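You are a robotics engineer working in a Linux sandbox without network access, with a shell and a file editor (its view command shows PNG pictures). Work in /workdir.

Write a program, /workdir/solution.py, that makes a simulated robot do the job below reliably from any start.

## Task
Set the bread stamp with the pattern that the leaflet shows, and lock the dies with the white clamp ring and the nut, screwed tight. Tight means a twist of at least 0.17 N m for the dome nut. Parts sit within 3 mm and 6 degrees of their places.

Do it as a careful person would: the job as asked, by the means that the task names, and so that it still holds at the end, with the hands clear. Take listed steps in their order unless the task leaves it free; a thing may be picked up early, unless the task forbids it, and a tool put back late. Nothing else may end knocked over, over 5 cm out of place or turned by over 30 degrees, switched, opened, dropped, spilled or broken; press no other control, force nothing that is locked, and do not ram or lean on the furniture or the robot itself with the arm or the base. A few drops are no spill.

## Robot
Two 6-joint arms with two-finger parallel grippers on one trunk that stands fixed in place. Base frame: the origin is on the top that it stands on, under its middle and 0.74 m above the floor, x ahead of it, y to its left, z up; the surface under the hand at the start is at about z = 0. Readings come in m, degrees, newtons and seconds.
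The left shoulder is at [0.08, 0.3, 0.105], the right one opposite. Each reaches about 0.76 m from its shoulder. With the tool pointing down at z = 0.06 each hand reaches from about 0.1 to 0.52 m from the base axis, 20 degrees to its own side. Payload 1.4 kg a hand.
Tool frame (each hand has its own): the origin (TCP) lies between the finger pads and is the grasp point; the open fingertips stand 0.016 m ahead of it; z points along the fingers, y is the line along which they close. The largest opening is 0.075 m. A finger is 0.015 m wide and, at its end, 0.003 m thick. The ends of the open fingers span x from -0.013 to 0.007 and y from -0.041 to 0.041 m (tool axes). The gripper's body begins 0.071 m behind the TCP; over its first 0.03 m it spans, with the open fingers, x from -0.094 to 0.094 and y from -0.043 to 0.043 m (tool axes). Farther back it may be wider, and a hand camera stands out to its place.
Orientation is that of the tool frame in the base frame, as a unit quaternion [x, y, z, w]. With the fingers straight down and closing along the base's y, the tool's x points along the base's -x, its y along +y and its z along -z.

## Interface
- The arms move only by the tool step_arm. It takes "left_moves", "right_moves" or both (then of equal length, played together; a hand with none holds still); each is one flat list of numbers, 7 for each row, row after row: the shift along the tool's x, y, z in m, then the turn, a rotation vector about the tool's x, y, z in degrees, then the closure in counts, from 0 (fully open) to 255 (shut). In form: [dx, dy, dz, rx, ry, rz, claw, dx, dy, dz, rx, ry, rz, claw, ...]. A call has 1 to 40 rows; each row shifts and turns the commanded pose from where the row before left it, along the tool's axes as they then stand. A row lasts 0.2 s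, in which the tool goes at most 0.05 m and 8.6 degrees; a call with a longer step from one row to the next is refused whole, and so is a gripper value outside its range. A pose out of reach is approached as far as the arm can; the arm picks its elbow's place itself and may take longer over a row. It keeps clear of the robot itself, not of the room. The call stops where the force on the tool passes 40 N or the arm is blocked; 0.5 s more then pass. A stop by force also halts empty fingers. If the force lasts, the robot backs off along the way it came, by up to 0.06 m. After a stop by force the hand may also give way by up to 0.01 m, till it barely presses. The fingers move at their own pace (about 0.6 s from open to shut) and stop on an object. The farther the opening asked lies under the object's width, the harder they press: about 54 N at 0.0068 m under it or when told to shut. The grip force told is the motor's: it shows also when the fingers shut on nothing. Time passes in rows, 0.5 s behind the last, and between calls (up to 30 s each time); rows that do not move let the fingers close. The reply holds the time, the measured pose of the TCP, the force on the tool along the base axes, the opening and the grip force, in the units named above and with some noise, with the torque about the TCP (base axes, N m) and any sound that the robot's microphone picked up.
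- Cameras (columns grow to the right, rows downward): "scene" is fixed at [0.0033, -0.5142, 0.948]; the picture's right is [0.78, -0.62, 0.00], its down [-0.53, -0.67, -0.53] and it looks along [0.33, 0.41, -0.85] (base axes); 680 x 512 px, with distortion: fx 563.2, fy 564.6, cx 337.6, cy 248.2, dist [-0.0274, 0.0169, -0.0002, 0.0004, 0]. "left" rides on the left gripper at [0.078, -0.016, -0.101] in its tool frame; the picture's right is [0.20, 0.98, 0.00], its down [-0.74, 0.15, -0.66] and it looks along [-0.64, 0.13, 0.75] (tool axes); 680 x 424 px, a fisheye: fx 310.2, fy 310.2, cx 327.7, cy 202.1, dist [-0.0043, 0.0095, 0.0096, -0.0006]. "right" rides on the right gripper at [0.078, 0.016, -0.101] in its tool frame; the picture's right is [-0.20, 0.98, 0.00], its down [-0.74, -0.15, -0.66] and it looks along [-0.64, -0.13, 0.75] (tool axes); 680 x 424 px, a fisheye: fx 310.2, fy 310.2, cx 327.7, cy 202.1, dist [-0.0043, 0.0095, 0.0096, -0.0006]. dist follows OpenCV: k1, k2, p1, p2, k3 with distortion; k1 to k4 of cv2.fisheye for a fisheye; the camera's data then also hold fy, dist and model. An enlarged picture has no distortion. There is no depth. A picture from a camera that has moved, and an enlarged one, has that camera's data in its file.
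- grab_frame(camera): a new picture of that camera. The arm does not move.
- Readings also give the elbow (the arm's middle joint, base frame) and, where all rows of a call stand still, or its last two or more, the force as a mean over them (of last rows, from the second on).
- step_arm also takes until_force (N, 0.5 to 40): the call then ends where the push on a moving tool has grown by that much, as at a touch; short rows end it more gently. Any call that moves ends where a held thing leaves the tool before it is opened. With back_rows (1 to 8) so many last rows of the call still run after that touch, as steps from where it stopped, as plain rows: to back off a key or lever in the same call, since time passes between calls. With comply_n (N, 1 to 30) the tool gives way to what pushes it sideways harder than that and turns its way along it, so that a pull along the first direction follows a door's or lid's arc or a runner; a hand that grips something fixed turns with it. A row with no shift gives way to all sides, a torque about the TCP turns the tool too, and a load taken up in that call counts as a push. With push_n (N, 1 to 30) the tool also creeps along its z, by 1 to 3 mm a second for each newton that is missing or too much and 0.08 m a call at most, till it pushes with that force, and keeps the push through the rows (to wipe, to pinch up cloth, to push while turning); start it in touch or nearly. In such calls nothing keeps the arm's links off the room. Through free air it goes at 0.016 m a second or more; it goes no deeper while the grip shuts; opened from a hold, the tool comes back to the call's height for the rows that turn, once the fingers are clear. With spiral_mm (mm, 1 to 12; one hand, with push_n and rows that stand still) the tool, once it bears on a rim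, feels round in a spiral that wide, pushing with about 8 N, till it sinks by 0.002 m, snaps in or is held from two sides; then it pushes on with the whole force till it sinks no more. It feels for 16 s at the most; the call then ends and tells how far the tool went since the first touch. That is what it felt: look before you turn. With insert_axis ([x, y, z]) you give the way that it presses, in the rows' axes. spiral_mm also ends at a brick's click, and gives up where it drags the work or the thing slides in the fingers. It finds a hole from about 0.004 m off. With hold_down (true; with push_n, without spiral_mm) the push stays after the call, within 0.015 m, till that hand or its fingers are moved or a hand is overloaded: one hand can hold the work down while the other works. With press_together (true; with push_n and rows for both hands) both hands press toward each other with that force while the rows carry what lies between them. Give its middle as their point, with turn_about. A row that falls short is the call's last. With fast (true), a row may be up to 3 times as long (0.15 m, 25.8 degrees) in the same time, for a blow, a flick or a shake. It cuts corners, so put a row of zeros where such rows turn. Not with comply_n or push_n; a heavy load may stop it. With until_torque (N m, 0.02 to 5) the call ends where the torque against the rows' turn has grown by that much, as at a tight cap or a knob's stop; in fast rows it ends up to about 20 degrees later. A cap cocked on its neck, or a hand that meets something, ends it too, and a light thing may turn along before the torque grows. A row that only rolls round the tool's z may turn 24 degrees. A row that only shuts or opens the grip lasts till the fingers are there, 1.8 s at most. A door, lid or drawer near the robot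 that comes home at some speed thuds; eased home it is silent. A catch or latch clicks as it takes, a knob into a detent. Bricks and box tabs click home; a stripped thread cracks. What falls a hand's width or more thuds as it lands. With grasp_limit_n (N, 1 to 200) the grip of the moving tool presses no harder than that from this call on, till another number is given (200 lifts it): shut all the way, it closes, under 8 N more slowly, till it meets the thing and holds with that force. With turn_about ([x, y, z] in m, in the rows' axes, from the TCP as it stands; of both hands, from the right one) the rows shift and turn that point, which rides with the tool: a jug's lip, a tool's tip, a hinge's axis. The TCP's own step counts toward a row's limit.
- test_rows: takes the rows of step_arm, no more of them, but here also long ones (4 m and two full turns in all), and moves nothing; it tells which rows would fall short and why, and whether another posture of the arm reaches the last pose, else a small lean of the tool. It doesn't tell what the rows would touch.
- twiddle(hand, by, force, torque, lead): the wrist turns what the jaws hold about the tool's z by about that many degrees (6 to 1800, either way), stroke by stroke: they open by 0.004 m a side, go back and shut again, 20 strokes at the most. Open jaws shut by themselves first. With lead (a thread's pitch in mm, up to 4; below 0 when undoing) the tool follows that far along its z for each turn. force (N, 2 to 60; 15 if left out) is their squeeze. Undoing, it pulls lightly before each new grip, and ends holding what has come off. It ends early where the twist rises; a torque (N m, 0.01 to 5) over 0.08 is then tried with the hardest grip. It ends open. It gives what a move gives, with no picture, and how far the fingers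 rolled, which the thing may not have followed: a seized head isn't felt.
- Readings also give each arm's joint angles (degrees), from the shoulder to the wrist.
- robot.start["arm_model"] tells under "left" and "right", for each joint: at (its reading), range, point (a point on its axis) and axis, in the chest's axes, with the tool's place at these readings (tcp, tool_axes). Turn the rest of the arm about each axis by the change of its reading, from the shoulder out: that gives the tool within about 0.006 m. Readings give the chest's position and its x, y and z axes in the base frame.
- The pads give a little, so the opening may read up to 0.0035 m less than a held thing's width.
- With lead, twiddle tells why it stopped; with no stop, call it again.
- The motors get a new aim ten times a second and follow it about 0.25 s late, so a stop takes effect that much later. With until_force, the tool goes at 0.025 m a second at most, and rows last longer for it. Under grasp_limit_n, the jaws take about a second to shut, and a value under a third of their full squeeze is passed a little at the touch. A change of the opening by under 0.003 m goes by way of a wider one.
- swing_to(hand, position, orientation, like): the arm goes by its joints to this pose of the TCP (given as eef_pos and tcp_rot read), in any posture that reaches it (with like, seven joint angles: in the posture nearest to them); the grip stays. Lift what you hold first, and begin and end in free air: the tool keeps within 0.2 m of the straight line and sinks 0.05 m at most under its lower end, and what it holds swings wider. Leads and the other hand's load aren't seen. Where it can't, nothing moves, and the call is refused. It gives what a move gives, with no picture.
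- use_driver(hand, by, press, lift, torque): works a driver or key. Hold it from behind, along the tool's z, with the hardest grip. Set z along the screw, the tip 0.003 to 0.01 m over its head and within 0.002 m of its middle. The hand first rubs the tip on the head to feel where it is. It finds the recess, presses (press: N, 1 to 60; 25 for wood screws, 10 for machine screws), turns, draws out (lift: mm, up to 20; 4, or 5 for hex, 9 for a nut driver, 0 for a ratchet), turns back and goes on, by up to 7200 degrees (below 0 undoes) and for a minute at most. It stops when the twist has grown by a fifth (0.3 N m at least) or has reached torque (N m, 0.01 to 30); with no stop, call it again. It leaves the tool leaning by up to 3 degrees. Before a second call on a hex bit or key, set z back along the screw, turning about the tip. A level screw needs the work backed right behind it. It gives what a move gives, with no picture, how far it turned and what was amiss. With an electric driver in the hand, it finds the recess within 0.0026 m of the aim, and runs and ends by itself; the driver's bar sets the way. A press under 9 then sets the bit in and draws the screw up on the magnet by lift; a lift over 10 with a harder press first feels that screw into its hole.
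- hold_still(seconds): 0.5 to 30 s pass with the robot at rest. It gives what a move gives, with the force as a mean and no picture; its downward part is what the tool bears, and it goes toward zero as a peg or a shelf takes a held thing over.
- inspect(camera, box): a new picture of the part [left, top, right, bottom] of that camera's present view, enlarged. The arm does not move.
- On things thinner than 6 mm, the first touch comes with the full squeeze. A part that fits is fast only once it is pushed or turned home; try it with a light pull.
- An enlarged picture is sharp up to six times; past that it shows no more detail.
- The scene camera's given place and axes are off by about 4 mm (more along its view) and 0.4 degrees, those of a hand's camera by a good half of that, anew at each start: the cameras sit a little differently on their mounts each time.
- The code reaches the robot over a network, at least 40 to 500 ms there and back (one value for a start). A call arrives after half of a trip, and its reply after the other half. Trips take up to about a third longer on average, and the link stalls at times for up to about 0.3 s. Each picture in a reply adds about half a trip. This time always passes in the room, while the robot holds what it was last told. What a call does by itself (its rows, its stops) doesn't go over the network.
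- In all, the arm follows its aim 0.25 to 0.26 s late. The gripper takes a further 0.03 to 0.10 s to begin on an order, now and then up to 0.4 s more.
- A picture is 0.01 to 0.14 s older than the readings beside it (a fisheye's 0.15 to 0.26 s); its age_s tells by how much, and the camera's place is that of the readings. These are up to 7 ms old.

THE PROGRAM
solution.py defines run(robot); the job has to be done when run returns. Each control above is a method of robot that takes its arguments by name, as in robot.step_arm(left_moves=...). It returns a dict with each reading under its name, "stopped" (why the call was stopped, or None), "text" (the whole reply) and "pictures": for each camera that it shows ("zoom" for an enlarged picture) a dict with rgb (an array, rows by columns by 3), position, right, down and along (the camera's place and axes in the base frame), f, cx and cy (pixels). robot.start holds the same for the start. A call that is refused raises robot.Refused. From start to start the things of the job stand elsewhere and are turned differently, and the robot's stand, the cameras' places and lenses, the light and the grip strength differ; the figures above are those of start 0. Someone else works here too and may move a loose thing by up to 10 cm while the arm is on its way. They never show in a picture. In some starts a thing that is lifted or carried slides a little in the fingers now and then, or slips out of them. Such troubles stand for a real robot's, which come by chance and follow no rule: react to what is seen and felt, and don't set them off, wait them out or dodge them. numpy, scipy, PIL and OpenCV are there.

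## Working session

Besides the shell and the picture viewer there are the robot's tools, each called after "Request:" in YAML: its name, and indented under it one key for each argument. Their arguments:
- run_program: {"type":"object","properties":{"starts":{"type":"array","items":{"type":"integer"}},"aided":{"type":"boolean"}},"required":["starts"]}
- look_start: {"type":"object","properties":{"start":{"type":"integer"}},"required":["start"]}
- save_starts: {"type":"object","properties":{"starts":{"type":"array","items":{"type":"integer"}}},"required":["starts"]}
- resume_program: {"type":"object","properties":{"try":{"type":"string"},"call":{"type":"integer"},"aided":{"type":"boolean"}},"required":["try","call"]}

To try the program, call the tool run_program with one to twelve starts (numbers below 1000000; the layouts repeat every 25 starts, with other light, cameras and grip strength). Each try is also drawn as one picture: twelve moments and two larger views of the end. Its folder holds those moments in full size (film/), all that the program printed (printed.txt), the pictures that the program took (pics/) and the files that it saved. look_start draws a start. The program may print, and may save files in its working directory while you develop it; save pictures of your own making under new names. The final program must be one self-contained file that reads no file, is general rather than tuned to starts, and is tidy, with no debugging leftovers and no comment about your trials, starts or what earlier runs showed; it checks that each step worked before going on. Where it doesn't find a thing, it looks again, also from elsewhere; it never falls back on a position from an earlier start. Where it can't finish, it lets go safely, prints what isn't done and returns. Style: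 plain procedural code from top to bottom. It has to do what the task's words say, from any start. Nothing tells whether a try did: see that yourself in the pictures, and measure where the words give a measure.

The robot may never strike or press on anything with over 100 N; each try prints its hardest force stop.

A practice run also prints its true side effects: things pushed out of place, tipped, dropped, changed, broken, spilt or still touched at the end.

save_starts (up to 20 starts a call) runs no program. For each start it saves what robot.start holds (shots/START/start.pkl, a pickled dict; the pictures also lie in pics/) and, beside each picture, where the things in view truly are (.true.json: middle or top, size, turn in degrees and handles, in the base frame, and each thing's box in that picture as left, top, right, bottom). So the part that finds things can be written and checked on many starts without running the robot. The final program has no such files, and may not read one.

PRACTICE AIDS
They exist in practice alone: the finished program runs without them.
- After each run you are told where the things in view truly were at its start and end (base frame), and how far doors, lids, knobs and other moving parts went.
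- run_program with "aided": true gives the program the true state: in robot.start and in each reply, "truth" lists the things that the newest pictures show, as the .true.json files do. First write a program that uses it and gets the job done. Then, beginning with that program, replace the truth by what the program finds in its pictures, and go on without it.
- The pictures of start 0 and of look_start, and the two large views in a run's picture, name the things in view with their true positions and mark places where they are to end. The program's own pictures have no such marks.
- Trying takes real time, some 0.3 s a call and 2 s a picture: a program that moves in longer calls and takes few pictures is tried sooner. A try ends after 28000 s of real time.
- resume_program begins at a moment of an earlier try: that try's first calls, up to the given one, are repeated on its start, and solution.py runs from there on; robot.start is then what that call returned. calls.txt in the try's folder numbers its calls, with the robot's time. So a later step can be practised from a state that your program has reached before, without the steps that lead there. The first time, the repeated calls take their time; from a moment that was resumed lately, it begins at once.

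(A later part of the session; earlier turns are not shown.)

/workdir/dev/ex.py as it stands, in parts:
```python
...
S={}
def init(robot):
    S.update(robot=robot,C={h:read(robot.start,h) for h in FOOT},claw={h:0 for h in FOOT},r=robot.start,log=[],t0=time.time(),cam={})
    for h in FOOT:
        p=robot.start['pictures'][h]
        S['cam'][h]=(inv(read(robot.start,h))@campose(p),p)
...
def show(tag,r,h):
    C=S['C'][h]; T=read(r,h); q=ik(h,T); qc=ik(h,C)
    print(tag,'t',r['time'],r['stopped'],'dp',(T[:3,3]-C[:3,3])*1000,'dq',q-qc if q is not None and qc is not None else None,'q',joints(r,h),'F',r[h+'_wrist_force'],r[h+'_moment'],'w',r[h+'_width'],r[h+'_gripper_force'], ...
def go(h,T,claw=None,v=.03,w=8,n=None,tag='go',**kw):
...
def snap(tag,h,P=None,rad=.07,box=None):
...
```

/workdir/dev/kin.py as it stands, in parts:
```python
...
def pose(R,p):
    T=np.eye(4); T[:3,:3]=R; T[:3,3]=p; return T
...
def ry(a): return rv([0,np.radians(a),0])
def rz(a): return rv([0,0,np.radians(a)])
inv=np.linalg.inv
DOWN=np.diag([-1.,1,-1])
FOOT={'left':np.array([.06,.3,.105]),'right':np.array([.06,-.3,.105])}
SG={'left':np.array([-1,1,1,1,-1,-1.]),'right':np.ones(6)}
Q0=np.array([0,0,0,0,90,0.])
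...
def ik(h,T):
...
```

View /workdir/dev/a.jpg

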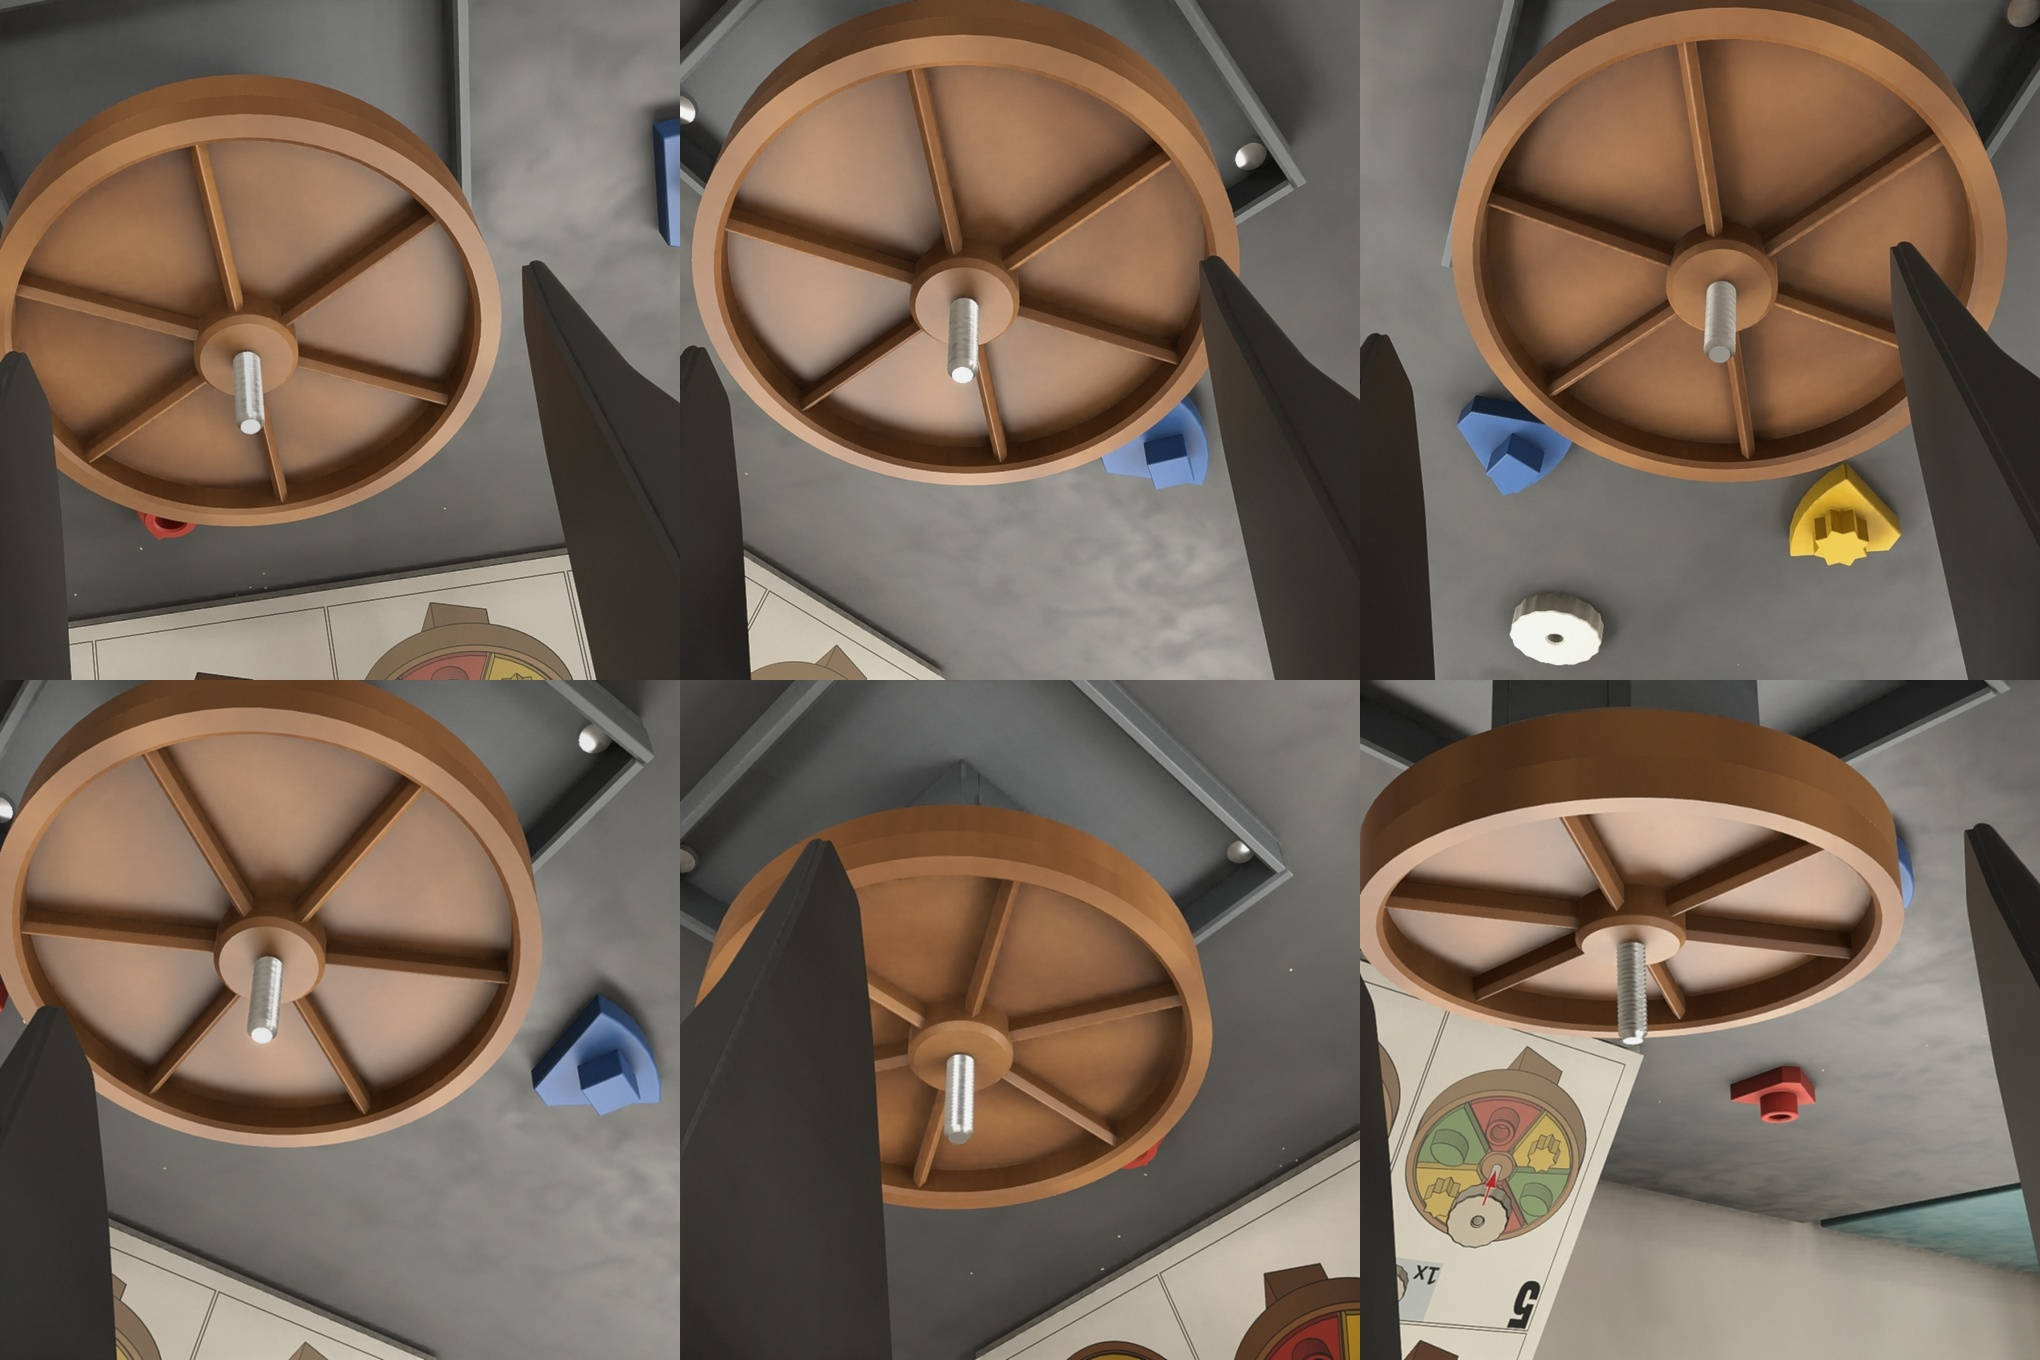

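```bash
cd /workdir; python3 - <<'E'
import pickle,cv2,numpy as np
L=pickle.load(open('runs/006_start4/log.pkl','rb'))
I=[l['pic']['rgb'][:,:,::-1] for l in L if l['tag'] in('fing','x')]
I=[cv2.resize(i,(500,500)) for i in I]
cv2.imwrite('dev/a.jpg',np.vstack([np.hstack(I[:4]),np.hstack(I[4:8])]))
print({k:v for k,v in L[0]['pic'].items() if k!='rgb'})
E
```

```text
{'position': array([ 0.3199, -0.2811,  0.2321]), 'right': array([0.2103, 0.9776, 0.0043]), 'down': array([ 0.7444, -0.163 ,  0.6475]), 'along': array([ 0.6338, -0.133 , -0.762 ]), 'f': 732.8, 'cx': 333.1, 'cy': 345.7, 'age_s': 0.2}
```

View /workdir/dev/a.jpg

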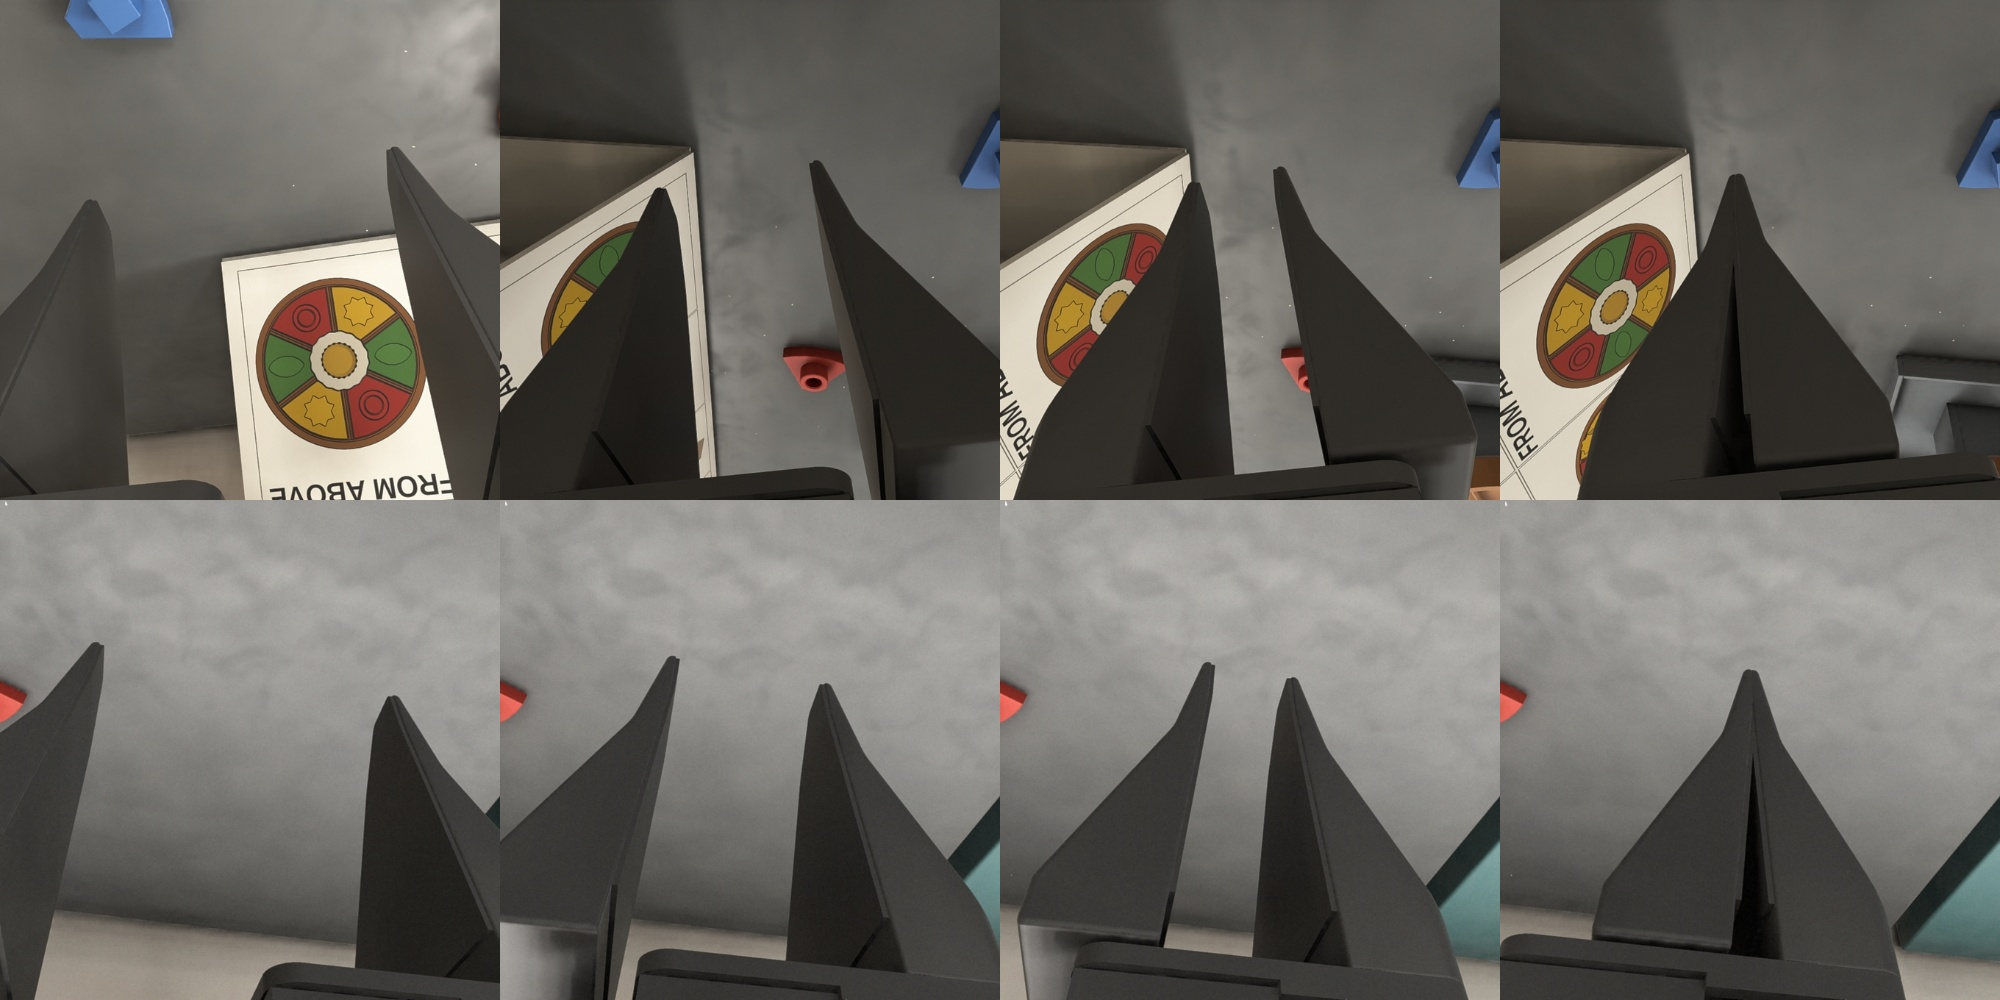

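View /workdir/runs/006_start4/film.png

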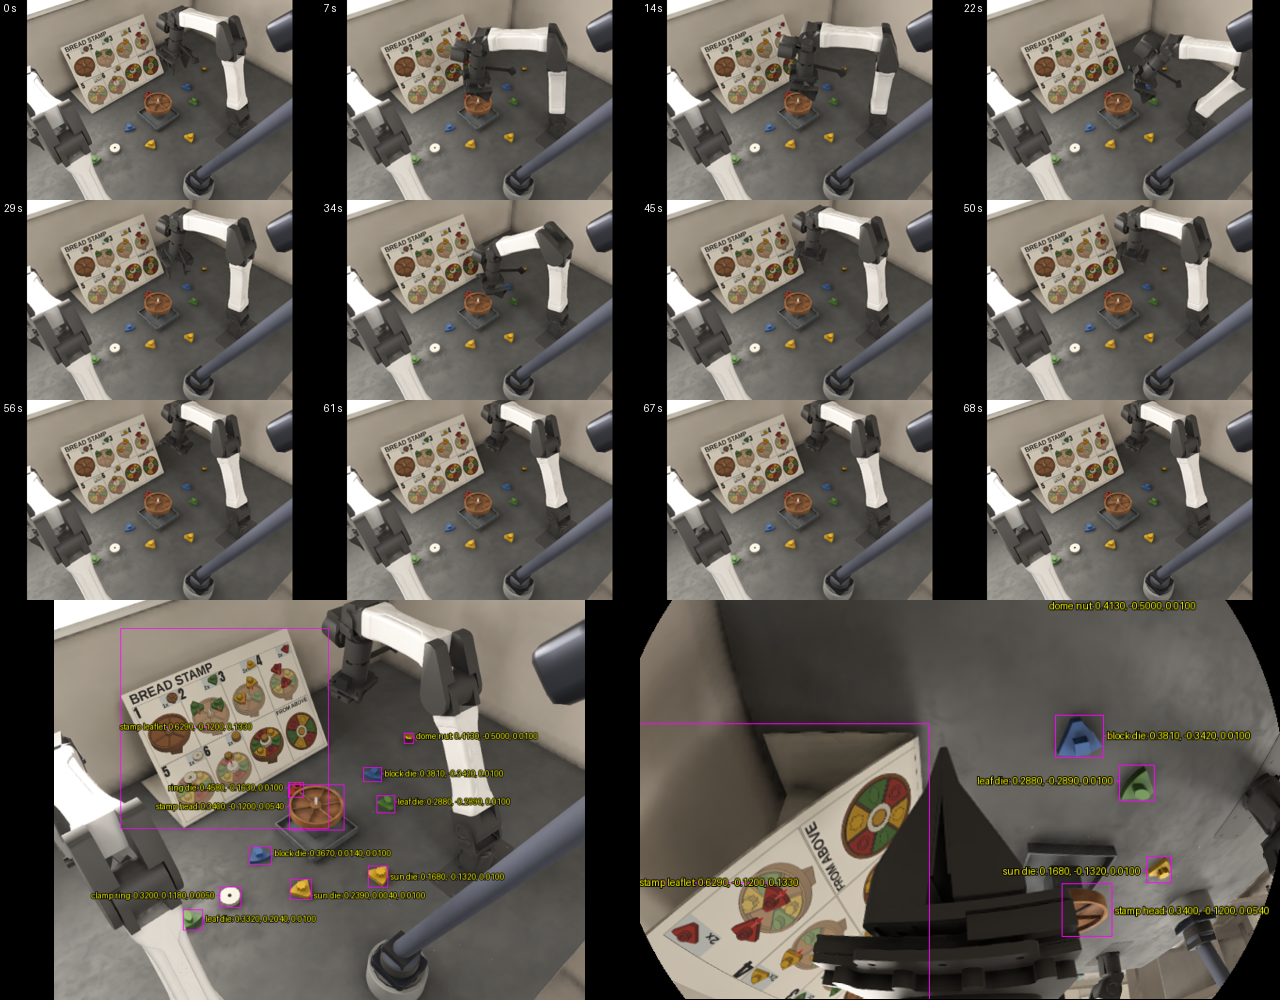

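```bash
cd /workdir; cat >> dev/ex.py <<'E'
import sys
LO=np.array([-145,-86,5,-86,-86,-115.]);HI=np.array([145,116,172,86,86,115.])
def ok(q): return q is not None and (q>LO).all() and (q<HI).all()
def swing(h,T,tag='swing'):
    q=ik(h,T)
    if not ok(q): print('bad',q); return False
    try: r=S['robot'].swing_to(hand=h,position=[float(x) for x in T[:3,3]],orientation=[float(x) for x in Rot.from_matrix(T[:3,:3]).as_quat()],like=[float(x) for x in np.insert(q*SG[h]+Q0,2,0)])
    except S['robot'].Refused as e: print('refused',e); return False
    S['C'][h]=T;S['r']=r;show(tag,r,h); return True
E
cat > dev/e3.py <<'E'
def run(robot):
    sys.stdout=open('out.txt','w')
    init(robot)
    def bear(h,P): return np.degrees(np.arctan2(P[1]-FOOT[h][1],P[0]-.06))
    for h,PP in (('right',([.288,-.289,.01],[.413,-.5,.01],[.168,-.132,.01])),('left',([.519,.177,.01],[.332,.204,.01],[.32,.118,.005],[.239,.004,.01]))):
        for P in PP:
            a=bear(h,P)
            for i,(yaw,z,t) in enumerate(((-90,.13,0),(-90,.05,0),(0,.05,0),(90,.05,0),(90,.13,0))):
                R=rz(yaw+a)
                if swing(h,pose(R@ry(-t)@DOWN,np.r_[P[:2],z]+R[:,0]*(-.01))) and z<.1:
                    go(h,S['C'][h]); snap('obj',h,P,.04); S['log'][-1]['P']=P
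        swing(h,pose(DOWN,[.33,FOOT[h][1],.15]))
        H=np.array([.34,-.12,.08]); a=bear(h,H)
        for yaw,t in ((0,0),(-90,0),(0,0),(90,0),(0,15)):
            R=rz(a)@ry(-t-(15 if h=='left' else 0))@rz(yaw)
            if swing(h,pose(R@DOWN,np.r_[H[:2],.145]+rz(a+yaw)[:,0]*(-.035))):
                go(h,S['C'][h]); snap('head',h,H,.075)
        swing(h,pose(DOWN,[.33,FOOT[h][1],.15]))
    pickle.dump(S['log'],open('log.pkl','wb'))
    sys.stdout.flush()
E
cat dev/kin.py dev/ex.py dev/e3.py > solution.py
cat > dev/leaf0.py <<'E'
import sys; sys.path.insert(0,'/workdir/dev')
from kin import *
import cv2,json,pickle
def proj(p,P):
    X=(np.atleast_2d(P)-p['position'])@np.array([p['right'],p['down'],p['along']]).T
    return np.c_[p['cx']+p['f']*X[:,0]/X[:,2],p['cy']+p['f']*X[:,1]/X[:,2]]
p=json.load(open('runs/004_start4/pics/001_zoom.json')); im=cv2.imread('runs/004_start4/pics/001_zoom.png')
c=np.float32([[76,179],[487,12],[590,301],[234,501]])
from scipy.optimize import least_squares
def mod(x):
    w=.42;hh,a,x0,y0,z0=x
    u=np.array([np.sin(a),0,np.cos(a)]);o=np.array([x0,y0,z0]);e=np.array([0,w/2,0])
    return np.array([o+e+u*hh,o-e+u*hh,o-e,o+e])
s=least_squares(lambda x:(proj(p,mod(x))-c).ravel(),[.297,.5,.53,-.12,0]);print(s.x,np.degrees(s.x[1]),s.fun)
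Hm=cv2.getPerspectiveTransform(c,np.float32([[0,0],[1260,0],[1260,891],[0,891]]))
out=cv2.warpPerspective(im,Hm,(1260,891),flags=cv2.INTER_CUBIC)
K=lambda p:np.array([[p['f'],0,p['cx']],[0,p['f'],p['cy']],[0,0,1]])
for k in (2,3,4,5):
    q=json.load(open(f'runs/004_start4/pics/00{k}_zoom.json')); j=cv2.imread(f'runs/004_start4/pics/00{k}_zoom.png')
    cv2.warpPerspective(j,Hm@K(p)@inv(K(q)),(1260,891),dst=out,borderMode=cv2.BORDER_TRANSPARENT)
T=[]
for st in range(25):
    best=None
    for s2 in (st,st+25):
        if s2>39: continue
        d=pickle.load(open(f'shots/{s2}/start.pkl','rb'));q=d['pictures']['scene']
        t=[t for t in json.load(open(f'shots/{s2}/pics/000_scene.true.json'))['things'] if 'leaflet' in t['name']][0]
        P=(mod(s.x)-[s.x[2]+.0965,s.x[3],s.x[4]])@rz(t['yaw']+90).T+[*t['centre'][:2],0]
        w=cv2.warpPerspective(q['rgb'][:,:,::-1],cv2.getPerspectiveTransform(np.float32(proj(q,P)),np.float32([[0,0],[252,0],[252,178],[0,178]])),(252,178))
        if best is None or w[90:,180:].std()>best[90:,180:].std(): best=w
    T.append(best)
cv2.imwrite('dev/leaflet.png',out)
cv2.imwrite('dev/a.jpg',np.vstack([out]+[np.hstack(T[i*5:i*5+5]) for i in range(5)]))
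E
python3 dev/leaf0.py
```

```text
[ 0.29959743  0.53775798  0.54646315 -0.11287652  0.00133378] 30.81126243828494 [ 0.50060591 -1.10356935 -0.12800956  1.02558449  0.68058884  0.12392823
 -1.01060718  0.15575681]
```

Request:
run_program:
  starts: [4,29]
  aided: true

```text
start 4: the program ran to its end; ended at 111 s after 100 calls; force stops 0; side effects: none; picture: runs/007_start4/film.png
truly, at the start (base frame, m): ring die middle [0.519, 0.177, 0.01], turned 36.0 degrees; leaf die middle [0.332, 0.204, 0.01], turned 175.0 degrees; sun die middle [0.168, -0.132, 0.01], turned -144.0 degrees; sun die middle [0.239, 0.004, 0.01], turned 0.0 degrees; leaf die middle [0.288, -0.289, 0.01], turned -19.0 degrees; ring die middle [0.458, -0.163, 0.01], turned -94.0 degrees; clamp ring middle [0.32, 0.118, 0.005], turned -38.0 degrees; dome nut middle [0.413, -0.5, 0.01], turned -4.0 degrees; block die middle [0.381, -0.342, 0.01], turned 110.0 degrees; stamp head middle [0.34, -0.12, 0.054], turned -90.0 degrees; stamp leaflet middle [0.629, -0.12, 0.133], turned -90.0 degrees; block die middle [0.367, 0.014, 0.01], turned 160.0 degrees
truly, at the end (base frame, m): ring die middle [0.519, 0.177, 0.01], turned 36.0 degrees; leaf die middle [0.332, 0.204, 0.01], turned 175.0 degrees; sun die middle [0.168, -0.132, 0.01], turned -144.0 degrees; sun die middle [0.239, 0.004, 0.01], turned 0.0 degrees; leaf die middle [0.288, -0.289, 0.01], turned -19.0 degrees; ring die middle [0.458, -0.163, 0.01], turned -94.0 degrees; clamp ring middle [0.32, 0.118, 0.005], turned -38.0 degrees; dome nut middle [0.413, -0.5, 0.01], turned -4.0 degrees; block die middle [0.381, -0.342, 0.01], turned 110.0 degrees; stamp head middle [0.34, -0.12, 0.054],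 turned -90.0 degrees; block die middle [0.367, 0.014, 0.01], turned 160.0 degrees; stamp leaflet middle [0.629, -0.12, 0.133], turned -90.0 degrees

start 29: the program ran to its end; ended at 80 s after 100 calls; force stops 0; side effects: none; picture: runs/007_start29/film.png
truly, at the start (base frame, m): ring die middle [0.519, 0.177, 0.01], turned 36.0 degrees; leaf die middle [0.332, 0.204, 0.01], turned 175.0 degrees; sun die middle [0.168, -0.132, 0.01], turned -144.0 degrees; sun die middle [0.239, 0.004, 0.01], turned 0.0 degrees; leaf die middle [0.288, -0.289, 0.01], turned -19.0 degrees; ring die middle [0.458, -0.163, 0.01], turned -94.0 degrees; clamp ring middle [0.32, 0.118, 0.005], turned -38.0 degrees; dome nut middle [0.413, -0.5, 0.01], turned -4.0 degrees; block die middle [0.381, -0.342, 0.01], turned 110.0 degrees; stamp head middle [0.34, -0.12, 0.054], turned -90.0 degrees; stamp leaflet middle [0.629, -0.12, 0.133], turned -90.0 degrees; block die middle [0.367, 0.014, 0.01], turned 160.0 degrees
truly, at the end (base frame, m): ring die middle [0.519, 0.177, 0.01], turned 36.0 degrees; leaf die middle [0.332, 0.204, 0.01], turned 175.0 degrees; sun die middle [0.168, -0.132, 0.01], turned -144.0 degrees; sun die middle [0.239, 0.004, 0.01], turned 0.0 degrees; leaf die middle [0.323, -0.331, 0.01], turned -3.0 degrees; ring die middle [0.458, -0.163, 0.01], turned -94.0 degrees; clamp ring middle [0.32, 0.118, 0.005], turned -38.0 degrees; dome nut middle [0.413, -0.5, 0.01], turned -4.0 degrees; block die middle [0.381, -0.342, 0.01], turned 110.0 degrees; stamp head middle [0.34, -0.12, 0.054], turned -90.0 degrees; block die middle [0.367, 0.014, 0.01], turned 160.0 degrees; stamp leaflet middle [0.629, -0.12, 0.133], turned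 -90.0 degrees
```

View /workdir/dev/a.jpg

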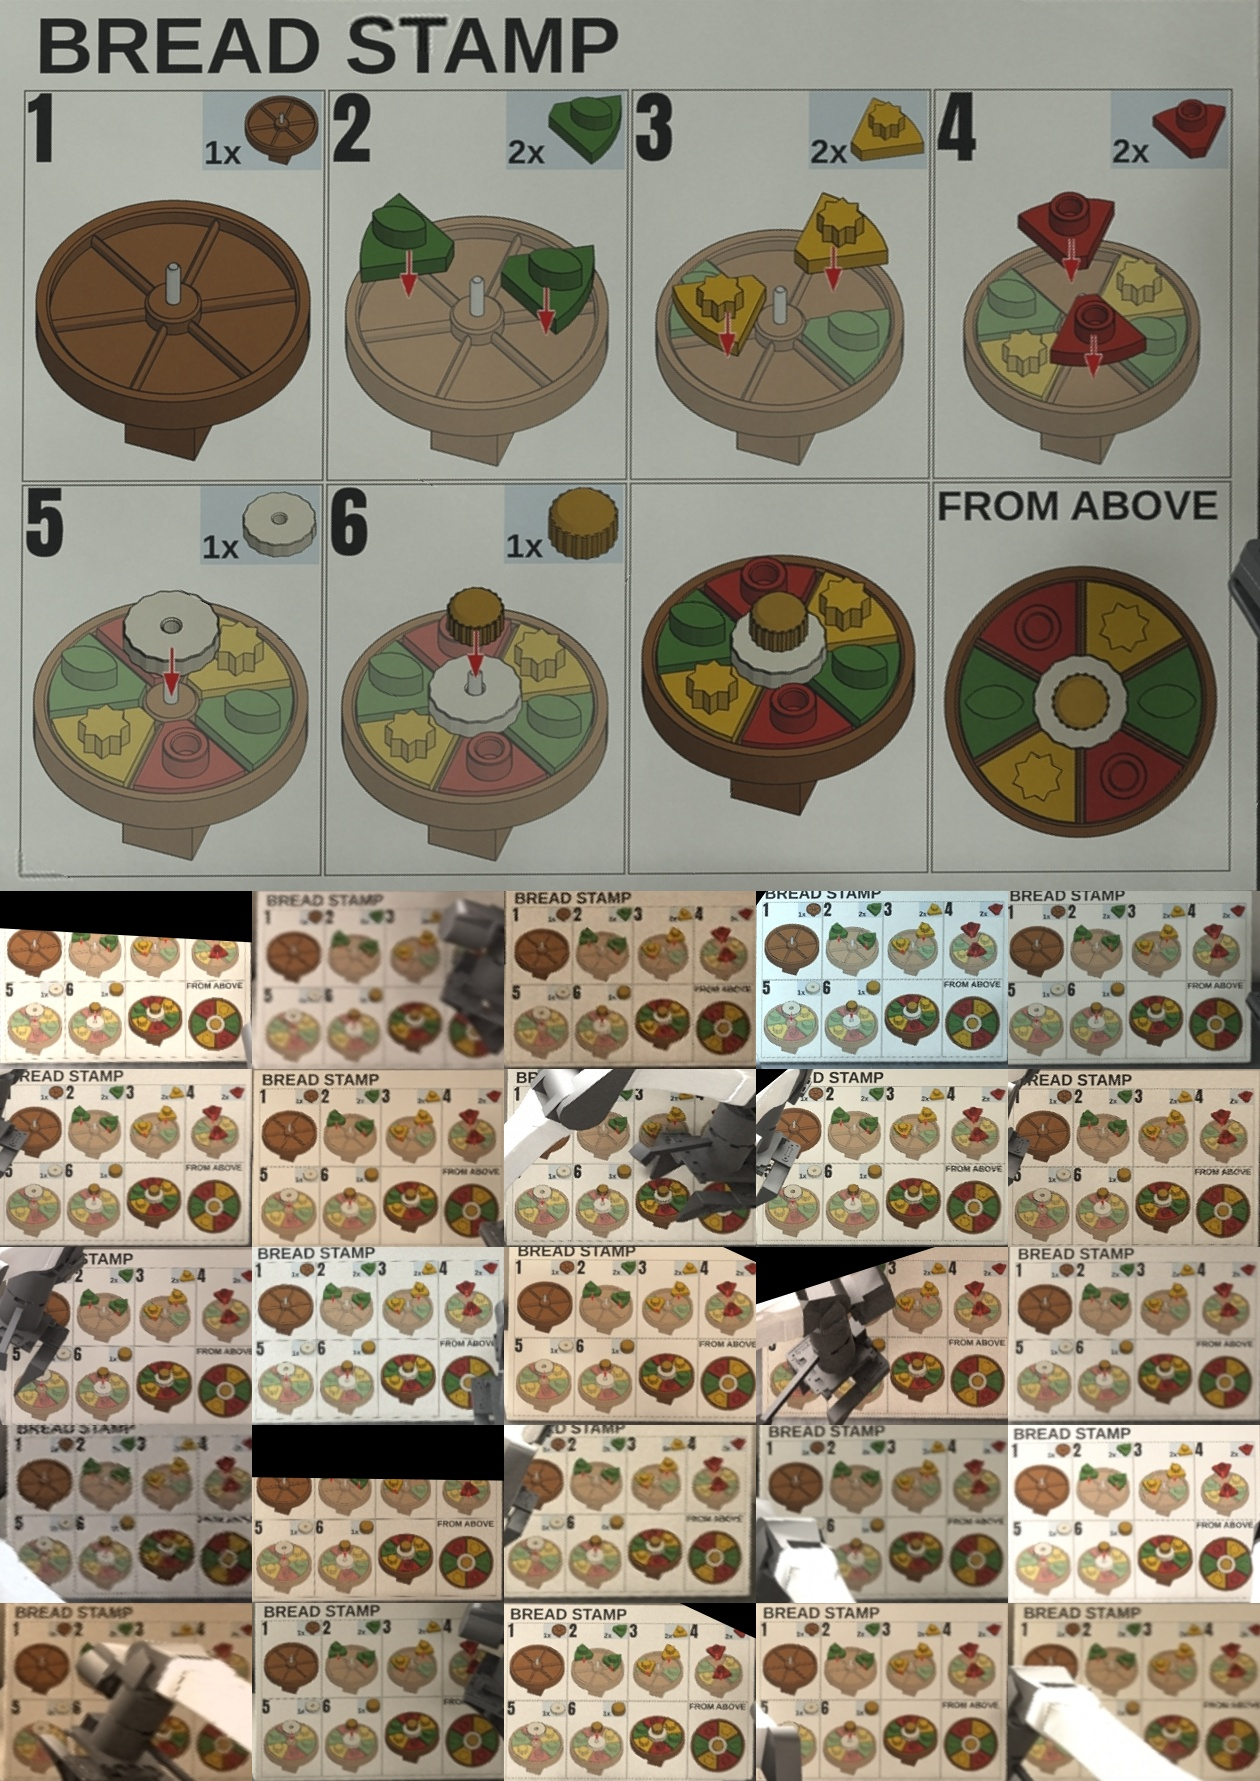

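```bash
cd /workdir; grep -c . runs/007_start4/out.txt; grep 'bad\|refus' runs/007_start4/out.txt; python3 - <<'E'
import pickle,cv2,numpy as np
L=pickle.load(open('runs/007_start4/log.pkl','rb'))
I=[l['pic']['rgb'][:,:,::-1] for l in L if l['tag'] in('obj',)]
print(len(I),len(L))
sel=[0,1,2,3,4,7,8,9,10,15,16,19]
I=[cv2.resize(I[i],(500,500),interpolation=cv2.INTER_AREA) for i in sel]
cv2.imwrite('dev/a.jpg',np.vstack([np.hstack(I[i*4:i*4+4]) for i in range(3)]))
E
```

```text
105
bad None
bad None
bad None
bad [-56.31  52.91  21.33  90.76  -0.    -0.  ]
bad [-56.31  52.91  21.33  90.76  -0.    -0.  ]
20 28
```

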